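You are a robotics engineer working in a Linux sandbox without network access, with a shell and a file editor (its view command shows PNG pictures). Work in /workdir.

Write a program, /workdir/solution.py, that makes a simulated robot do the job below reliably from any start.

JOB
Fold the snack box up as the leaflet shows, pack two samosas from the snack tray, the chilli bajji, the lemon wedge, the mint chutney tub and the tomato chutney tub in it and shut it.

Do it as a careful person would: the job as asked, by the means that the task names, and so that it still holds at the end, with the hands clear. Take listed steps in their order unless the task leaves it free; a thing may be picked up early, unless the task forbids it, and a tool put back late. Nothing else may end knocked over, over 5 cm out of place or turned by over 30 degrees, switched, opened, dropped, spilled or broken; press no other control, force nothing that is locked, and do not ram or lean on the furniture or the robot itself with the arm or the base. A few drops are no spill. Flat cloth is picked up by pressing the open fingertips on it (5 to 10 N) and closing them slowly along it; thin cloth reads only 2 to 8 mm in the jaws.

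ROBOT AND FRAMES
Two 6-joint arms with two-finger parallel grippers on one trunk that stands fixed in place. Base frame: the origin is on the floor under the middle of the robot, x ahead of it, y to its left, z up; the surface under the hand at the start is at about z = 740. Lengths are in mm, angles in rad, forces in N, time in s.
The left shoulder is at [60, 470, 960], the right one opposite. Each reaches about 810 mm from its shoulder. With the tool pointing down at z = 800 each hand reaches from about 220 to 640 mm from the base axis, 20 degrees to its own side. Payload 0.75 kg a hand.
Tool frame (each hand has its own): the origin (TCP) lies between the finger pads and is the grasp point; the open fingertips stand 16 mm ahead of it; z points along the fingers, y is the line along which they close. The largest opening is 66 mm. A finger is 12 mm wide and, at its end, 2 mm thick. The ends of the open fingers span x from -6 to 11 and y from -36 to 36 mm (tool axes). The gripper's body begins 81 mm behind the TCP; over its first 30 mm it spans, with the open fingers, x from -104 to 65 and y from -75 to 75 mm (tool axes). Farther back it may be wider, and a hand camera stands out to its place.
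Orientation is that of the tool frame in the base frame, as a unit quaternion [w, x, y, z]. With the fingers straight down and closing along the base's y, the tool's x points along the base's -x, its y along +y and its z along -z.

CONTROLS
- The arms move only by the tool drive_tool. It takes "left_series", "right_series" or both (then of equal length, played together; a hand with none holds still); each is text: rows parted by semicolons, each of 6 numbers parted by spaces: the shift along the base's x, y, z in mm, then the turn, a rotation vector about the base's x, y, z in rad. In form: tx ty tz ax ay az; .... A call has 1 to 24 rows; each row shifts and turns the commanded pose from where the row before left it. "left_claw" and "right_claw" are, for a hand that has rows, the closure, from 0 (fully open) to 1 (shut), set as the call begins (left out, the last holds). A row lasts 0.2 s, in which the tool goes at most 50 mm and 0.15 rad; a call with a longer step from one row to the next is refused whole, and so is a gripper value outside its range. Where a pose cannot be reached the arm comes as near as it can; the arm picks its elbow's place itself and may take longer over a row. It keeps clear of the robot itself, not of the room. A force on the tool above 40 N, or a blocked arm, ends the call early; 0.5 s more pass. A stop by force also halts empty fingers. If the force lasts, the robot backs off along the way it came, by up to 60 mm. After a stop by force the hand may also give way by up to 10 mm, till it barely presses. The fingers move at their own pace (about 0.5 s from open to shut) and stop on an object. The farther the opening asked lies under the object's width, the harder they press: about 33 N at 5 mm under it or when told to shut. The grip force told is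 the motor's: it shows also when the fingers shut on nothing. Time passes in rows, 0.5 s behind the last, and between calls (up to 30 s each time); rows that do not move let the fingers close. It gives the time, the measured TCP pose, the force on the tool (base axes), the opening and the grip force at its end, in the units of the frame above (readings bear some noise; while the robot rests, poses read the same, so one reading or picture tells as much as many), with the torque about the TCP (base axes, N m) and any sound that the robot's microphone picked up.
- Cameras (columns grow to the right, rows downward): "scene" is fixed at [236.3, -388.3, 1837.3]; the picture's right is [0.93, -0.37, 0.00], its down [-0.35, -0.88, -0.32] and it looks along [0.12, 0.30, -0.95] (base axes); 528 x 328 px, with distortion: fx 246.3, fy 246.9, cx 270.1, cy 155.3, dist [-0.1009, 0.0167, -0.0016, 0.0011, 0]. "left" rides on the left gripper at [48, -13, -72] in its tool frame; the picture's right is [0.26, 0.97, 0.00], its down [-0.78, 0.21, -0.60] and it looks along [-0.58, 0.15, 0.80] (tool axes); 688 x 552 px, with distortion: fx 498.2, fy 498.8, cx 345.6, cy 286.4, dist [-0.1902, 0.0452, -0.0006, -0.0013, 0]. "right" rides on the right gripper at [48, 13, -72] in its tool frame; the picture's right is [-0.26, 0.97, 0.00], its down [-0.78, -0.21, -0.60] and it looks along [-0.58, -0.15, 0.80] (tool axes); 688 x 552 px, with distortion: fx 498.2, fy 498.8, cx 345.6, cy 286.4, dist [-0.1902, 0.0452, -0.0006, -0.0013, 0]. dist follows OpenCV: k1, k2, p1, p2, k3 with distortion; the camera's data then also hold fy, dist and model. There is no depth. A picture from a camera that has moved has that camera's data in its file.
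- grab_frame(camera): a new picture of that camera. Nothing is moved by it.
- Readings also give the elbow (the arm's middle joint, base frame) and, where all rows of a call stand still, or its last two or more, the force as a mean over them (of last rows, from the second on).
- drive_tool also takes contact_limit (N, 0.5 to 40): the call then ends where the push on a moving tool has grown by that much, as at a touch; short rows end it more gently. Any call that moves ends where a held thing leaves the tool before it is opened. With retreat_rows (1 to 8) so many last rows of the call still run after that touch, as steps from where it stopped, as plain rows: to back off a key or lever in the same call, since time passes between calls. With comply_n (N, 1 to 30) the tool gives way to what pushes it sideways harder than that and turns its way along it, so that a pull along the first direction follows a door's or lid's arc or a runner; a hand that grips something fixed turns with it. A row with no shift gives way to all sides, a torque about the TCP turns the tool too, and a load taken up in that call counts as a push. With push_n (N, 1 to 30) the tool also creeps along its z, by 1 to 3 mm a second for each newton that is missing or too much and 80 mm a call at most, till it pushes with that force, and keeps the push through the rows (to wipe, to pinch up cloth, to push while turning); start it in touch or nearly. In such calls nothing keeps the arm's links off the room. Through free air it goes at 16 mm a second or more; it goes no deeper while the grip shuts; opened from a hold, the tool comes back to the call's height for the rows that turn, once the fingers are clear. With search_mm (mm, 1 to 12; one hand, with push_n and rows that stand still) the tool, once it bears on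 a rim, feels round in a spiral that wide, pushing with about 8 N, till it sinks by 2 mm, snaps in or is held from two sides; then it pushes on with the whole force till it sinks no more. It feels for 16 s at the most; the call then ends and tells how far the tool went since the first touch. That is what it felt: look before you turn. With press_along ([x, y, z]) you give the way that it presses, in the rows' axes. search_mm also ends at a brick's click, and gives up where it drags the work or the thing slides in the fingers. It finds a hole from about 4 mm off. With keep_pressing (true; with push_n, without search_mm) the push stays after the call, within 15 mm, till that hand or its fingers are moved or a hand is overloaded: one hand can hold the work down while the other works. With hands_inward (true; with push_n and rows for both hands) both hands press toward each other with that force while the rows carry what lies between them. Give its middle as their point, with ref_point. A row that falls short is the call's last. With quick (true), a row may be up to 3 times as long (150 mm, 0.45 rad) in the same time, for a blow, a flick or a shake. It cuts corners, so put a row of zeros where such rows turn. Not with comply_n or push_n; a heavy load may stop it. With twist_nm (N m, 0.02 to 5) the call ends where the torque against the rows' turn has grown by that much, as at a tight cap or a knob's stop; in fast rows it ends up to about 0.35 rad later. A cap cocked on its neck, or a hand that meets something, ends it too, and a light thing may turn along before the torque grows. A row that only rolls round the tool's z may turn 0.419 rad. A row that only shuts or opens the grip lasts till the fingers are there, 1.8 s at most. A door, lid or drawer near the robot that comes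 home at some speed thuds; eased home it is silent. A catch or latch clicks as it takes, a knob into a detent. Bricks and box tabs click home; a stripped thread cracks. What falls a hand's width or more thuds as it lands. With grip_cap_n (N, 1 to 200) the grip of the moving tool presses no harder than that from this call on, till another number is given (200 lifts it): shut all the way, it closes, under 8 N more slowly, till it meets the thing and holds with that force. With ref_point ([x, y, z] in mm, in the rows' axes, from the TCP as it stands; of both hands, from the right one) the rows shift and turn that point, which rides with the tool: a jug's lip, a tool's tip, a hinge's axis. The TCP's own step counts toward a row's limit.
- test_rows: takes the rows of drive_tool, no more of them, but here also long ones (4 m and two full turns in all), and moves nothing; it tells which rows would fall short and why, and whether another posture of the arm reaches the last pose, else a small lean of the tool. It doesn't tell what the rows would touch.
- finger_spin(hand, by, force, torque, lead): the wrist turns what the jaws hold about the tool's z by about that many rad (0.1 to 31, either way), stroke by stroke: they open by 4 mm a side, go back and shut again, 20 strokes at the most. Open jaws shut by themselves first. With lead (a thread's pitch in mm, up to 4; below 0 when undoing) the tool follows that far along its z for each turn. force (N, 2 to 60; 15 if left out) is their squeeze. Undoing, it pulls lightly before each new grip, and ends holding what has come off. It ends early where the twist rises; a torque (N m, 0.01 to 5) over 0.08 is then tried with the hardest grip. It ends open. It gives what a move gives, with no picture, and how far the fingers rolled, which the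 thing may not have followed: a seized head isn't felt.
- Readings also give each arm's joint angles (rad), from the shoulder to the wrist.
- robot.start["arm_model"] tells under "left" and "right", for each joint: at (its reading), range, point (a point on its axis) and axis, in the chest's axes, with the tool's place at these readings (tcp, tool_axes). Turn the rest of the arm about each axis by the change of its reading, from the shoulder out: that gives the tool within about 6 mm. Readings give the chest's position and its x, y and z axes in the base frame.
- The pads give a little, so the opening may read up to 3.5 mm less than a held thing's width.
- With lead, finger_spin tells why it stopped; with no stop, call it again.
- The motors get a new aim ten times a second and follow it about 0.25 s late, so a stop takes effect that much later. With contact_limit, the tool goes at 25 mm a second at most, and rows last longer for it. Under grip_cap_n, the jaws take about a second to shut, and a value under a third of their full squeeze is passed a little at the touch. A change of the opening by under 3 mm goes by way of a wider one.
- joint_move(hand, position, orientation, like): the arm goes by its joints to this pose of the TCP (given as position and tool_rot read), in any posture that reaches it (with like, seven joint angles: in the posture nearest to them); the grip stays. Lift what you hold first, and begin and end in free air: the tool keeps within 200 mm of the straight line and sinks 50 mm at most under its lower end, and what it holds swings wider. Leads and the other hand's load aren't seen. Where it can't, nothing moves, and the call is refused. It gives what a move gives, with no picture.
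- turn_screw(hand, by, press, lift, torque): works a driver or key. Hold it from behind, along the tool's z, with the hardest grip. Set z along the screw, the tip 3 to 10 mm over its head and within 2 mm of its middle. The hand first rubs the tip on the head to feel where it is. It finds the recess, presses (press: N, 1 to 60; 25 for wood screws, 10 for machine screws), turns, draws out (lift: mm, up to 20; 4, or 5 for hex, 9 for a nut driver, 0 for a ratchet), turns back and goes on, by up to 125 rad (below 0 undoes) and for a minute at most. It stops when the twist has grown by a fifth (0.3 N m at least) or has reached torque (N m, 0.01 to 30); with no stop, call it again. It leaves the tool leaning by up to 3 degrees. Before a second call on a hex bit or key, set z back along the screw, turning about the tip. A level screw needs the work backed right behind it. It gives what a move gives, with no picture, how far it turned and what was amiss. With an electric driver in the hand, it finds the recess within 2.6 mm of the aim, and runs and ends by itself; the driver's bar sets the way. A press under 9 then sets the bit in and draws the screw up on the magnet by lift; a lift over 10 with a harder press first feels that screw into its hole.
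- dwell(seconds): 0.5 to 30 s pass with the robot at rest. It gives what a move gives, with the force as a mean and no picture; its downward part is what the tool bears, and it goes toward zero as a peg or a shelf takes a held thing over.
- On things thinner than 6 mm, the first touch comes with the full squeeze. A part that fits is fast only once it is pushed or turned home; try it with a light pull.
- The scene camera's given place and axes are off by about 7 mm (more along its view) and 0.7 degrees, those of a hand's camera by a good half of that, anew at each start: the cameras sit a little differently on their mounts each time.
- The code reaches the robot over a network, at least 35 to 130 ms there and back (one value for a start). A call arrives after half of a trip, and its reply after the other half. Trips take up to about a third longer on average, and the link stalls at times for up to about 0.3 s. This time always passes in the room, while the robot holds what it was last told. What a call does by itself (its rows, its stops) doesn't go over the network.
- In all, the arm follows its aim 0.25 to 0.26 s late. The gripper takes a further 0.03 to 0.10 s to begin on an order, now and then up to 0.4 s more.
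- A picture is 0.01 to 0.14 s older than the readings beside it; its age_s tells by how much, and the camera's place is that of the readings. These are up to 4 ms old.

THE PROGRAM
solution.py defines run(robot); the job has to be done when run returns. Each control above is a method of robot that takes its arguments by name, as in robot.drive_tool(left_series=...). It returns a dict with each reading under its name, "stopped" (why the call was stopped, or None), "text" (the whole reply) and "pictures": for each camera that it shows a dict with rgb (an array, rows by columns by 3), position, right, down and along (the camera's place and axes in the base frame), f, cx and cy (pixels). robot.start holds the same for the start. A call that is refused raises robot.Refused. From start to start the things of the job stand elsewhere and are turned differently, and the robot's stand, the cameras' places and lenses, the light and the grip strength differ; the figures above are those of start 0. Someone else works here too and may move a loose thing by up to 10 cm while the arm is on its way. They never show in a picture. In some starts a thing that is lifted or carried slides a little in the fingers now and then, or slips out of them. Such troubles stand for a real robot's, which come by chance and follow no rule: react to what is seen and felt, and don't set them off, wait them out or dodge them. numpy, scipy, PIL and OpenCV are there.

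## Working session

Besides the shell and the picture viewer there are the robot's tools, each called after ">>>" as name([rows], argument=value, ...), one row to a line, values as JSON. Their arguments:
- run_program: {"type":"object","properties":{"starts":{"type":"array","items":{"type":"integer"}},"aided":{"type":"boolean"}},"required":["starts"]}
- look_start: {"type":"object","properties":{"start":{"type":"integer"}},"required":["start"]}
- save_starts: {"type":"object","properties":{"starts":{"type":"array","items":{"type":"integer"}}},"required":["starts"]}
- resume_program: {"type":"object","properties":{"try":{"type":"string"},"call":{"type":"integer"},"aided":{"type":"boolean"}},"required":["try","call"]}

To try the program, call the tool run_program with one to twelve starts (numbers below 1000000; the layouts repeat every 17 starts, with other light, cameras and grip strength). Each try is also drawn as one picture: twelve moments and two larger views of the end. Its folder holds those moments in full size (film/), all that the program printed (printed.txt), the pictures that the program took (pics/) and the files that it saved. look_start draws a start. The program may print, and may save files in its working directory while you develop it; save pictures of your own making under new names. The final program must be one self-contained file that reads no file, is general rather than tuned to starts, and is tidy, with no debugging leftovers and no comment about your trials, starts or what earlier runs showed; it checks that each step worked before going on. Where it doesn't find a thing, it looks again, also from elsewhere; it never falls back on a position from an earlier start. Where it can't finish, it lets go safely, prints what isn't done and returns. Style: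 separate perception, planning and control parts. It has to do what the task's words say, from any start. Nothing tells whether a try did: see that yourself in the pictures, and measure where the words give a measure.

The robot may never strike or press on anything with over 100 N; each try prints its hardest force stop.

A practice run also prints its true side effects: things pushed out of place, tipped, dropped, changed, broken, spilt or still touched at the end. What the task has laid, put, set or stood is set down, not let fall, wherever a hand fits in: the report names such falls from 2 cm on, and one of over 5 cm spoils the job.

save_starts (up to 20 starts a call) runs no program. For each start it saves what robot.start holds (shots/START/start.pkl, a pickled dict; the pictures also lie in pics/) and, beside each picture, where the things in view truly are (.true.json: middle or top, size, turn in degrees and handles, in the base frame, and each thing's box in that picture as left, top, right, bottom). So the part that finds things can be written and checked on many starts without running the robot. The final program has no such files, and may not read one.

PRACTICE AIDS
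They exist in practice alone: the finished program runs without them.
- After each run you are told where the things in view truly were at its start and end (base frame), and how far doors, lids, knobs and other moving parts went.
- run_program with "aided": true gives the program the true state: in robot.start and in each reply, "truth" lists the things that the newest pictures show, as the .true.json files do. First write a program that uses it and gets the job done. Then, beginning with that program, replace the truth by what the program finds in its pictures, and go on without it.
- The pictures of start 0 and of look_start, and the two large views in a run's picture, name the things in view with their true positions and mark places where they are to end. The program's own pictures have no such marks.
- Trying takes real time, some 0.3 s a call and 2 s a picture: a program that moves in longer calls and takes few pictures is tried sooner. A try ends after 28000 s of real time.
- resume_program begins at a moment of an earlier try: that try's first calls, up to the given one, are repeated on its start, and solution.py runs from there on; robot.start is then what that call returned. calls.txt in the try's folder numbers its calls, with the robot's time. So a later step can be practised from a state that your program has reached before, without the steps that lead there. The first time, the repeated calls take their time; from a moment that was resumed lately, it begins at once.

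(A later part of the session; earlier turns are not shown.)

```bash
cd /workdir; ls; wc -l src/*; cat solution.py | head -20; cat dev/lib.py
```

```text
dev
pics
runs
shots
solution.py
src
src_v1
start0
v
   402 src/a_geometry.py
   593 src/b_perception.py
   198 src/c_control.py
   304 src/d_planning.py
   284 src/e_folding.py
   114 src/f_packing.py
   723 src/g_job.py
  2618 total
exec(open('/workdir/dev/exp.py').read())
def run(robot):
    px=Proxy(robot); job=Job(px); setup(job,px); w=job.world; px.log('t0',time.strftime('%X'))
    job.calibrate(); px.log('t1',time.strftime('%X')); job.share_out(); L,R=job.arms['left'],job.arms['right']
    V=list(job.sides.values()); job.sides=None
    job.fly({h:frame(leaning(rad(-15)*SIDE[h]*-1,rad(-5)),(380,-400*SIDE[h],1000)) for h in HANDS}); V+=[L.look(),R.look()]
    pickle.dump(([(v.camera,v.q,v.opening,v.rgb,v.lens) for v in V],w.__dict__,px.truth),open('views.pkl','wb')); jdump('cal',job)
    B=w.box(); P=frame(rot_z(rad(4)),B[:3,3]+[15,0,0])@frame(B[:3,:3]); spots={job.front.hand:(60,0),job.back.hand:(-260,0)}
    T={h:placed(apply(B,[*s,CARD+1]),leaning(np.arctan2(*(apply(B,[*s,0])-shoulder(h))[1::-1]),rad(20))) for h,s in spots.items()}
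    job.rig.play(*(a.through([w.readings_for(h,shifted(T[h],50*EZ))],claw=0) for h,a in job.arms.items())); L.learn(); R.learn()
    job.rig.play(*(a.along([T[h],T[h]],60,push=[0*EZ,-5*EZ]) for h,a in job.arms.items()))
    T1={h:P@inverse(B)@T[h] for h in T}
    job.rig.play(*(a.along([T[h],T1[h]],40,push=-5*EZ+2.5*unit(T1[h][:3,3]-T[h][:3,3])) for h,a in job.arms.items()))
    where(px,L,'drag'); where(px,R,'drag')
    job.rig.play(*(a.along([T1[h],shifted(T1[h],120*EZ)],100) for h,a in job.arms.items()))
    w.assume('box',[*P[:2,3],np.arctan2(P[1,0],P[0,0])],[8,8,.04]); px.log('want',w.x[:3]); job.look(L); job.look(R); px.log('got',w.x[:3]); px.log('t2',time.strftime('%X'))
import glob,pickle,json,sys,os,time,traceback
for _f in sorted(glob.glob('/workdir/src/[a-z]_*.py')): exec(compile(open(_f).read(),_f,'exec'))
np.set_printoptions(precision=1,suppress=True,linewidth=200)
def overlay(view,sg=None,things=(),world=None):
    im=(255*(view.rgb/255.)**0.7).astype(np.uint8).copy(); e=sg and sg.edges
    if e is not None:
        for p,a,c,cl in zip(e['uv'],sg.agree,e['on_card'],e['clear']):
            if cl: cv2.circle(im,tuple(np.round(p*16).astype(int)),24 if view.camera!='scene' else 6,((0,255,255) if a else (255,0,255)) if c else ((0,200,0) if a else (255,0,0)),-1,cv2.LINE_AA,4)
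    for t in things:
        uv=view.lens.pixels(apply(inverse(world.camera(view))@t.pose,t.kind.points)).astype(np.int32); cv2.polylines(im,[cv2.convexHull(uv)],True,(0,0,255),1,cv2.LINE_AA); cv2.putText(im,t.name[:3],tuple(uv.mean(0).astype(int)),0,.5,(0,0,255),1)
    return im
def sheet(ims,cols,path='/workdir/v/a.png',scale=1):
    ims=[cv2.resize(i,None,fx=scale,fy=scale,interpolation=cv2.INTER_AREA) if scale!=1 else i for i in ims]
    H=max(i.shape[0] for i in ims);W=max(i.shape[1] for i in ims); S=np.zeros((H*-(-len(ims)//cols),W*cols,3),np.uint8)
    for k,i in enumerate(ims): S[k//cols*H:k//cols*H+i.shape[0],k%cols*W:k%cols*W+i.shape[1]]=i
    cv2.imwrite(path,S[:,:,::-1])
SHORT=lambda n:n.replace('snack box ','').replace('right ','R').replace('left ','L').replace(' wall','').replace(' ','').replace('front','f').replace('back','b').replace('lidw','w').replace('lidf','f').replace('walltop','top')
class Proxy:
    "logs calls; keeps the newest truth"
    def __init__(s,robot,n=0): s.r=robot; s.start=robot.start; s.Refused=robot.Refused; s.n=n; s.truth={}; s.f=open('dbg.txt','w'); s.last=robot.start; s.take(robot.start); s.t0=time.time()
    def take(s,r):
        t=r.get('truth'); t=t['things'] if isinstance(t,dict) else (t or []); s.fresh=[]
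        for k in t:
            n=k['name']; n=n+'2' if n in s.fresh else n
            s.truth[n]=k; s.fresh.append(n)
    def __getattr__(s,m):
        if m.startswith('__'): raise AttributeError(m)
        def f(**kw):
            r=getattr(s.r,m)(**kw); s.n+=1; s.take(r)
            if 't' in r: s.last=r
            for l in r['text'].split('\n'):
                if l and not l.startswith(('left_','right_','t:','chest','taken')) and 'allow' not in l: s.log('   !',l[:150])
            return r
        return f
    def log(s,*a): print('[%d]'%s.n,*a,file=s.f,flush=True)
    def state(s,job):
        "truth of the creases that changed since last told"
        told=s.__dict__.setdefault('told',{}); out=[]
        for n in s.fresh:
            if 'now' in s.truth[n] and abs(s.truth[n]['now']-told.get(n,0))>1.5: told[n]=s.truth[n]['now']; out.append('%s=%.0f'%(SHORT(n),told[n]))
        b=s.truth.get('snack box')
        if b and 'snack box' in s.fresh and b.get('tilt'): out.append('tilt %s'%b['tilt'])
        return ' '.join(out)
def truebox(px):
    b=px.truth['snack box']; return on_table(*b['centre'][:2],rad(b['yaw']-90))
def save(name,im): cv2.imwrite(name+'.jpg',im[:,:,::-1],[cv2.IMWRITE_JPEG_QUALITY,80])
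def setup(job,px,snaps=True):
    global trace
    said={}
    def trace(tag,o=None,*more):
        w=job.world; name='%03d'%px.n
        if tag=='look':
            sg=more[0]; save(name,overlay(o,sg)); d=''
            if 'snack box' in px.fresh:
                if not hasattr(job,'offset') or px.n<17: job.offset=w.box()@inverse(truebox(px))
                E=inverse(job.offset@truebox(px))@w.box(); d='err %.1f %.1f %.1f'%(*E[:2,3],np.degrees(yaw_of(E)))
            ch={n:a for n,a in w.angles().items() if abs(a-said.get(n,0))>.03}; said.update(ch)
            px.log(tag,o.camera[0],'%d/%d'%(sg._count(None,True),sg.sought()),'at %.0f %.0f %.0f'%(*w.x[:2],np.degrees(w.x[2])),d,' '.join('%s=%.0f'%(SHORT(n),np.degrees(a)) for n,a in ch.items()),'|',px.state(job))
        elif tag=='things':
            save(name,overlay(o,None,more[0],w)); px.log(tag,o.camera[0],', '.join('%s %.0f %.0f m%.1f%s'%(t.name[:3],*t.place()[:2],t.misfit,'' if t.whole==1 else '/%.1f'%t.whole) for t in more[0]))
        elif isinstance(o,Arm):
            Bi=inverse(w.box()); p=apply(Bi@o.pose(),TIP); px.log(tag,o.hand[0],p.round(0),'lag',(Bi[:3,:3]@o.lag()).round(1),'ex',(Bi[:3,:3]@o.exerted()).round(0),'w',o.opening,'sq %.0f'%o.squeeze)
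            if more and snaps: v=o.look(); save('%03d'%px.n,overlay(v)); px.log('snap |',px.state(job))
        else: px.log(tag,o,*more)
def jdump(name,job):
    extra={k:v for k,v in job.__dict__.items() if k not in('robot','world','rig','arms','plan','left','right')}
    pl=job.plan; pickle.dump((job.robot.n,job.world.__dict__,{h:{k:v for k,v in a.__dict__.items() if k not in('rig','world')} for h,a in job.arms.items()},extra,(pl.leaflet,pl.tray,[(t.name,t.pose) for t in pl.things],job.rig.clicks)),open(name+'.pkl','wb'))
def jload(path,robot):
    n,wd,ad,extra,(lf,tr,th,cl)=pickle.load(open(path,'rb')); px=Proxy(robot,n); w=World.__new__(World); w.__dict__=wd
    rig=Rig.__new__(Rig); rig.robot=px; rig.world=w; rig.arms={}; rig.clicks=cl
    for h in ad: a=rig.arms[h]=Arm.__new__(Arm); a.__dict__=dict(ad[h],rig=rig,world=w)
    job=Job.__new__(Job); job.robot=px; job.world=w; job.rig=rig; job.arms=rig.arms; job.left,job.right=rig.arms['left'],rig.arms['right']; job.plan=pl=PackPlanner(rig)
    pl.leaflet,pl.tray,pl.things=lf,tr,[Thing(*t) for t in th]; job.__dict__.update(extra)
    return job,px
def drive(robot,resume=None,last=99,snaps=True,tries=None,halt=False):
    "resume=(run number, step index): goes on with that step"
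    global TRIES
    if tries: TRIES=tries
    if resume: job,px=jload(glob.glob('/workdir/runs/%s*/s%02d.pkl'%resume)[0],robot)
    else: px=Proxy(robot); job=Job(px)
    setup(job,px,snaps); steps=job.steps()
    try:
        for i in range(resume[1] if resume else 0,min(last+1,len(steps))):
            jdump('s%02d'%i,job); px.log('==== STEP',i,steps[i][0],'wall %.0f cpu %.0f'%(time.time()-px.t0,time.process_time()))
            if halt: steps[i][1](); job.states=[{}]; continue
            t=job.attempt(steps[i][1])
            if t is not None: px.log('GAVE UP',t); return
        jdump('s%02d'%(i+1),job); job.stand_clear(); px.log('==== END wall %.0f cpu %.0f'%(time.time()-px.t0,time.process_time()))
    except Exception: px.log('CRASH',traceback.format_exc()[-700:])
def pic(path):
    p=json.load(open(path[:-4]+'.json')); p['rgb']=cv2.imread(path)[:,:,::-1].copy(); return p
def view_of(path,opening=66):
    p=pic(path); cam=os.path.basename(path)[:-4].split('_')[1]
    if cam=='scene': return View(cam,p)
    return View(cam,p,joints_for(cam,given_camera_pose(p)@inverse(nominal_mount(cam))),opening)
def things(k):
    out={}
    for cam in ('left','right','scene'):
        t=json.load(open('/workdir/shots/%d/pics/000_%s.true.json'%(k,cam)))['things']; seen=[]
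        for a in t:
            n=a['name']; n=n+'2' if n in seen else n; seen.append(n); out[n]=a
    return out
```

```bash
cd /workdir; cat src/a_geometry.py
```

```text
"""Fold a roll-end snack box, pack it and shut it with two soft arms.

The file has five parts: geometry (arms, cameras, the box), perception, control,
planning (poses and paths) and the job itself.  Lengths are in mm, angles in rad
unless a name or a comment says degrees.
"""
from contextlib import contextmanager, suppress
from functools import partial
from itertools import product

import cv2
import numpy as np
from scipy.ndimage import map_coordinates
from scipy.optimize import least_squares
from scipy.spatial import ConvexHull, cKDTree
from scipy.spatial.transform import Rotation

# ======================================================================================
# Geometry
# ======================================================================================

HANDS = ("left", "right")
SIDE = {"left": -1, "right": 1}
OTHER = {"left": "right", "right": "left"}
TABLE_Z = 740.0
EX, EY, EZ = np.eye(3)
NOTHING = np.zeros((0, 3))
rad = np.radians


class Trouble(Exception):
    """A step that could not be done."""


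def vec(*values):
    return np.array(values, float)


def unit(v):
    return np.asarray(v, float) / np.linalg.norm(v)


def wrap(angle):
    return (angle + np.pi) % (2 * np.pi) - np.pi


def rot_y(a):
    c, s = np.cos(a), np.sin(a)
    return np.array([[c, 0, s], [0, 1.0, 0], [-s, 0, c]])


def rot_z(a):
    c, s = np.cos(a), np.sin(a)
    return np.array([[c, -s, 0], [s, c, 0], [0, 0, 1.0]])


def rot(rotvec):
    return cv2.Rodrigues(np.asarray(rotvec, float))[0]


def rotvec(R):
    return Rotation.from_matrix(R).as_rotvec()


def oriented(z, y):
    """Tool axes with the fingers along z, closing as nearly along y as can be."""
    z = unit(z)
    y = unit(y - z * (z @ y))
    return np.array([np.cross(y, z), y, z]).T


def frame(R=None, p=(0, 0, 0)):
    T = np.eye(4)
    if R is not None:
        T[:3, :3] = R
    T[:3, 3] = p
    return T


def inverse(T):
    return frame(T[:3, :3].T, -T[:3, :3].T @ T[:3, 3])


def apply(T, points):
    return np.asarray(points, float) @ T[:3, :3].T + T[:3, 3]


def shifted(T, shift):
    return frame(T[:3, :3], T[:3, 3] + shift)


def yaw_of(T):
    return np.arctan2(T[1, 0], T[0, 0])


def on_table(x, y, yaw):
    return frame(rot_z(yaw), (x, y, TABLE_Z))


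def turned_about(point, turn):
    R = rot(turn)
    return frame(R, point - R @ point)


def step_between(A, B):
    """Shift and rotation vector, in base axes, that take pose A to pose B."""
    return B[:3, 3] - A[:3, 3], rotvec(B[:3, :3] @ A[:3, :3].T)


def blend(A, B, u):
    shift, turn = step_between(A, B)
    return frame(rot(turn * u) @ A[:3, :3], A[:3, 3] + shift * u)


# ---- arms ----------------------------------------------------------------------------

UPPER_ARM = vec(60, 0, 300)
FOREARM = 300.0
WRIST_TO_TCP = 200.0
OPEN = 66.0                     # largest opening of the jaws
TIP = vec(3.5, 0, 16)           # the middle between the fingertips, in the tool frame


def shoulder(hand):
    return vec(60, -470 * SIDE[hand], 960)


def bearing_of(hand, point):
    """The direction in which a point lies from a shoulder."""
    return np.arctan2(*(point - shoulder(hand))[1::-1])


def arm_chain(hand, q):
    """Tool pose, and a point and the axis of each of the six joints."""
    s = SIDE[hand]
    waist = rot_z(s * q[0])
    upper = waist @ rot_y(q[1])
    fore = upper @ rot_y(q[2])
    rolled = fore @ rot_z(s * q[3])
    pitched = rolled @ rot_y(q[4])
    R = pitched @ rot_z(s * q[5])
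    top = shoulder(hand)
    elbow = top + upper @ UPPER_ARM
    wrist = elbow + fore[:, 2] * FOREARM
    points = np.array([top, top, elbow, wrist, wrist, wrist])
    axes = np.array([s * EZ, waist[:, 1], waist[:, 1], s * fore[:, 2], rolled[:, 1],
                     s * pitched[:, 2]])
    return frame(R, wrist + R[:, 2] * WRIST_TO_TCP), points, axes


def forward(hand, q):
    return arm_chain(hand, q)[0]


def joints_for(hand, T):
    """Joint angles for a tool pose (elbow up, wrist not flipped), or None out of reach."""
    s = SIDE[hand]
    wrist = T[:3, 3] - WRIST_TO_TCP * T[:3, 2] - shoulder(hand)
    heading, out = np.arctan2(wrist[1], wrist[0]), np.hypot(wrist[0], wrist[1])
    upper, skew = np.linalg.norm(UPPER_ARM), np.arctan2(UPPER_ARM[0], UPPER_ARM[2])
    c = (wrist @ wrist - upper ** 2 - FOREARM ** 2) / (2 * upper * FOREARM)
    if abs(c) > 1:
        return None
    bend = np.arccos(c)
    lift = np.arctan2(out, wrist[2]) - np.arctan2(FOREARM * np.sin(bend), upper + FOREARM * c)
    M = (rot_z(heading) @ rot_y(lift + bend)).T @ T[:3, :3]
    return vec(s * heading, lift - skew, bend + skew, s * np.arctan2(M[1, 2], M[0, 2]),
               np.arccos(np.clip(M[2, 2], -1, 1)), s * np.arctan2(M[2, 1], -M[2, 0]))


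# ---- hands ---------------------------------------------------------------------------

def block(x, y, z):
    return np.array([(a, b, c) for a in x for b in y for c in z], float)


FINGER = vec((8.7, 0, 16), (8.7, 2, 16), (-1, 0, 16), (-1, 2, 16), (17, 4, -24), (17, 19.5, -24),
             (-21, 5.5, -40), (-21, 26, -40), (-30, 8, -62), (15, 30, -48))
CARRIAGE = block((-25, 25), (6, 32), (-72, -46))
PALM = [block((-19, 19), (-75, 75), (-95, -72)), block((-37, 31), (-40, 40), (-95, -72)),
        block((-65, 20), (-22, 22), (-135, -95)), block((-116, -65), (-24, 24), (-135, -93)),
        block((20, 65), (-24, 24), (-92, -66)), block((-32, 32), (-32, 32), (-225, -130))]
HULLS = [ConvexHull(piece).equations for piece in [FINGER, CARRIAGE] + PALM]
Q_LOW = vec(-3.0, -1.75, 0.14, -2.9, 0.25, -3.0)
Q_HIGH = vec(3.0, 1.17, 3.0, 2.9, 2.1, 3.0)


def hand_corners(opening):
    jaw = np.vstack([FINGER, CARRIAGE]) + [0, opening / 2, 0]
    return np.vstack([jaw, jaw * [1, -1, 1]] + PALM)


def hand_distances(T, opening, points):
    """Distances, a little short near corners, from points to the fingers and to the rest."""
    local = apply(inverse(T), points)
    jaw = np.c_[local[:, 0], abs(local[:, 1]) - opening / 2, local[:, 2]]
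    gaps = [((jaw if i < 2 else local) @ hull[:, :3].T + hull[:, 3]).max(1)
            for i, hull in enumerate(HULLS)]
    return gaps[0], np.min(gaps[1:], 0)


def body_clearance(T, opening):
    """How far the hand stays from the space that the robot keeps free round its own base."""
    corners = apply(T, hand_corners(opening))
    return np.maximum(corners[:, 0] - 185, corners[:, 2] - 828).min()


# ---- cameras -------------------------------------------------------------------------

class Lens:
    def __init__(self, picture):
        self.focal = vec(picture["f"], picture.get("fy", picture["f"]))
        self.centre = vec(picture["cx"], picture["cy"])
        self.dist = np.asarray(picture.get("dist", np.zeros(5)), float)
        self.size = vec(*picture["rgb"].shape[1::-1])
        self.field = np.linalg.norm(self.rays([[0, 0], self.size])[:, :2], axis=1).max()

    def pixels(self, Q):
        """Pixels of points given in the camera's frame."""
        depth = np.maximum(Q[..., 2], 1e-3)
        x, y = Q[..., 0] / depth, Q[..., 1] / depth
        k1, k2, p1, p2, k3 = self.dist
        r2 = np.minimum(x * x + y * y, 2.5)
        scale = 1 + r2 * (k1 + r2 * (k2 + r2 * k3))
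        u = x * scale + 2 * p1 * x * y + p2 * (r2 + 2 * x * x)
        v = y * scale + 2 * p2 * x * y + p1 * (r2 + 2 * y * y)
        return np.stack([u, v], -1) * self.focal + self.centre

    def rays(self, pixels):
        K = np.array([[self.focal[0], 0, self.centre[0]], [0, self.focal[1], self.centre[1]],
                      [0, 0, 1]])
        flat = cv2.undistortPointsIter(np.asarray(pixels, float).reshape(-1, 1, 2), K, self.dist,
                                       None, None, (cv2.TERM_CRITERIA_COUNT, 15, 0))[:, 0]
        return np.c_[flat, np.ones(len(flat))]

    def shows(self, Q, margin=4):
        uv = self.pixels(Q)
        return ((Q[..., 2] > 10) & (np.hypot(Q[..., 0], Q[..., 1]) < self.field * Q[..., 2])
                & (uv > margin).all(-1) & (uv < self.size - 1 - margin).all(-1))


def given_camera_pose(picture):
    u, _, v = np.linalg.svd(np.array([picture["right"], picture["down"], picture["along"]]).T)
    return frame(u @ v, picture["position"])


# ---- the box -------------------------------------------------------------------------
# Box frame: origin on the table under the middle of the floor panel, x toward the front
# (the double wall), z up.  A name ending in + or - is the panel on that side in y.

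CARD = 2.9
HALF = 96.6                     # from the middle of the floor to its creases
WALL = 48.2


class Panel:
    """A flat piece of the blank; its outline begins and ends at its crease."""

    def __init__(self, parent, outline, creased=()):
        self.parent = parent
        self.outline = np.array(outline, float)
        self.creased = creased          # outline segments that carry another panel
        a, b = self.outline[0], self.outline[-1]
        self.pivot = np.r_[(a + b) / 2, CARD / 2]
        along = np.r_[unit(b - a), 0]
        out = np.cross(EZ, along)
        self.out = out * np.sign(out[:2] @ (self.outline.mean(0) - a))
        self.axis = np.cross(self.out, EZ)


def _both_halves(half):
    return list(half) + [(x, -y) for x, y in reversed(half)]


def _blank():
    panels = {
        "floor": Panel(None, _both_halves([(-HALF, HALF), (HALF, HALF)]), (0, 1, 2)),
        "front": Panel("floor", _both_halves([(HALF, HALF), (144.6, HALF)]), (1,)),
        "top": Panel("front", _both_halves([(144.6, 94), (151.5, 94)]), (1,)),
        "inner": Panel("top", _both_halves([(151.5, 94), (195.4, 91.1), (195.4, 69),
                                            (198.3, 67.5), (198.3, 36.5), (195.4, 35)])),
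        "back": Panel("floor", _both_halves([(-HALF, HALF), (-144.8, HALF)]), (1,)),
        "lid": Panel("back", _both_halves([(-144.8, 92.1), (-327.9, 92.1)]), (0, 1, 2)),
        "flap": Panel("lid", _both_halves([(-327.9, 87), (-366.9, 75.4)])),
    }
    for sign, s in (("+", 1), ("-", -1)):
        def mirrored(points):
            return [(x, s * y) for x, y in points]
        panels["side" + sign] = Panel("floor", mirrored(
            [(93.3, HALF), (93.3, 144.9), (-93.3, 144.9), (-93.3, HALF)]), (0, 2))
        panels["front ear" + sign] = Panel("side" + sign, mirrored(
            [(93.3, 98.5), (151.2, 98.5), (151.2, 133), (131.3, 142.9), (93.3, 142.9)]))
        panels["back ear" + sign] = Panel("side" + sign, mirrored(
            [(-93.3, 99), (-150.3, 99), (-150.3, 132.8), (-130, 142.9), (-93.3, 142.9)]))
        panels["wing" + sign] = Panel("lid", mirrored(
            [(-151.5, 92.1), (-153.2, 98.2), (-158.8, 107.3), (-168, 116), (-180, 123.6),
             (-195.3, 132), (-305.7, 132), (-321.1, 92.1)]))
    return panels


PANELS = _blank()
CREASES = [name for name in PANELS if name != "floor"]
SLOTS = [np.array([(85.7, 34 * s), (90.2, 34 * s), (90.2, 70 * s), (85.7, 70 * s)])
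         for s in (1, -1)]


def panel_frames(base, angles):
    """For each panel, the transform from its flat place in the box frame to where it is."""
    frames = {"floor": base}
    for name in CREASES:
        panel = PANELS[name]
        frames[name] = frames[panel.parent] @ turned_about(panel.pivot,
                                                           panel.axis * angles.get(name, 0.0))
    return frames


def side_wall(sign):
    return "side+" if sign > 0 else "side-"


def lineage(name):
    return [] if name == "floor" else [name] + lineage(PANELS[name].parent)


def inside_polygon(points, polygon):
    a, b = polygon, np.roll(polygon, -1, 0)
    x, y = points[:, :1], points[:, 1:2]
    rise = np.where(b[:, 1] == a[:, 1], 1e-9, b[:, 1] - a[:, 1])
    cross = a[:, 0] + (y - a[:, 1]) * (b[:, 0] - a[:, 0]) / rise
    return (((a[:, 1] > y) != (b[:, 1] > y)) & (x < cross)).sum(1) % 2 == 1


def ray_hits(frames, origin, directions):
    """Distances, in units of each direction, to every panel (inf where it is missed)."""
    hits = np.full((len(frames), len(directions)), np.inf)
    for i, (name, T) in enumerate(frames.items()):
        start = apply(inverse(T), origin)
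        d = directions @ T[:3, :3]
        face = CARD if start[2] > CARD / 2 else 0.0
        t = (face - start[2]) / np.where(abs(d[:, 2]) < 1e-9, 1e-9, d[:, 2])
        ok = (t > 0) & inside_polygon(start[:2] + d[:, :2] * t[:, None], PANELS[name].outline)
        hits[i, ok] = t[ok]
    return hits


# ---- the things to pack --------------------------------------------------------------
# A thing's frame has its origin under its middle; the jaws close on it along y.

def _ring(radius, z, count=24):
    turn = np.arange(count) * 2 * np.pi / count
    return np.c_[radius * np.cos(turn), radius * np.sin(turn), np.full(count, z)]


BALL = np.vstack([_ring(np.cos(a), np.sin(a), 16) for a in rad([-90, -60, -30, 0, 30, 60, 90])])


class Kind:
    """A convex shape, with where and how it is gripped."""

    def __init__(self, parts, ways, width, grip, low):
        points = np.vstack(parts)
        hull = ConvexHull(points)
        self.points = points[hull.vertices]
        shares = vec(*[(a, b, 8 - a - b) for a in range(9) for b in range(9 - a)]) / 8
        skin = (shares @ points[hull.simplices]).reshape(-1, 3)
        self.skin = skin[np.unique(skin // 8, axis=0, return_index=True)[1]]
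        self.ways = ways                # in how many turns it looks the same (0: in all)
        self.width = width              # between the jaws
        self.grip = vec(0, *grip)       # the point midway between the jaws' contacts
        self.low = low                  # how far above its foot the fingers end


SAMOSA, BAJJI, LEMON = "samosa", "chilli bajji", "lemon wedge"
MINT, TOMATO = "mint chutney tub", "tomato chutney tub"
TUB = Kind([_ring(21, 0), _ring(25, 25), _ring(25, 31)], 0, 50.0, (0, 22), 8.0)
KINDS = {
    SAMOSA: Kind([4.5 * BALL + corner for corner in
                  [*_ring(28, 4.5, 3) @ rot_z(np.pi / 2).T, vec(0, 0, 32.5)]], 3, 51.0, (7, 4.5), 0.0),
    BAJJI: Kind([BALL * [r, r, 0.9 * r] + [x, 0, 12.5] for x, r in
                 ((-37, 7), (-22, 12), (0, 14), (22, 12), (37, 7))], 2, 28.0, (0, 12), 2.5),
    LEMON: Kind([BALL[(BALL[:, 1:] > -1e-6).all(1)] * [28, 23, 23] - [0, 11.5, 0]], 1, 23.0, (0, 5), 0.0),
    MINT: TUB,
    TOMATO: TUB,
}
NUMBER = {SAMOSA: 2, BAJJI: 1, LEMON: 1, MINT: 1, TOMATO: 1}
TRAY = vec(270, 140, 12)
LEAFLET = vec(193, 420, 265)            # a tent of card: depth, width, height


class Thing:
    def __init__(self, name, pose, misfit=0.0, whole=1.0):
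        self.name, self.kind, self.pose = name, KINDS[name], pose
        self.misfit, self.whole = misfit, whole

    def place(self):
        return self.pose[:3, 3]

    def cloud(self):
        return apply(self.pose, self.kind.skin)

    def distance(self, other):
        return np.linalg.norm((self.place() - other.place())[:2])
```

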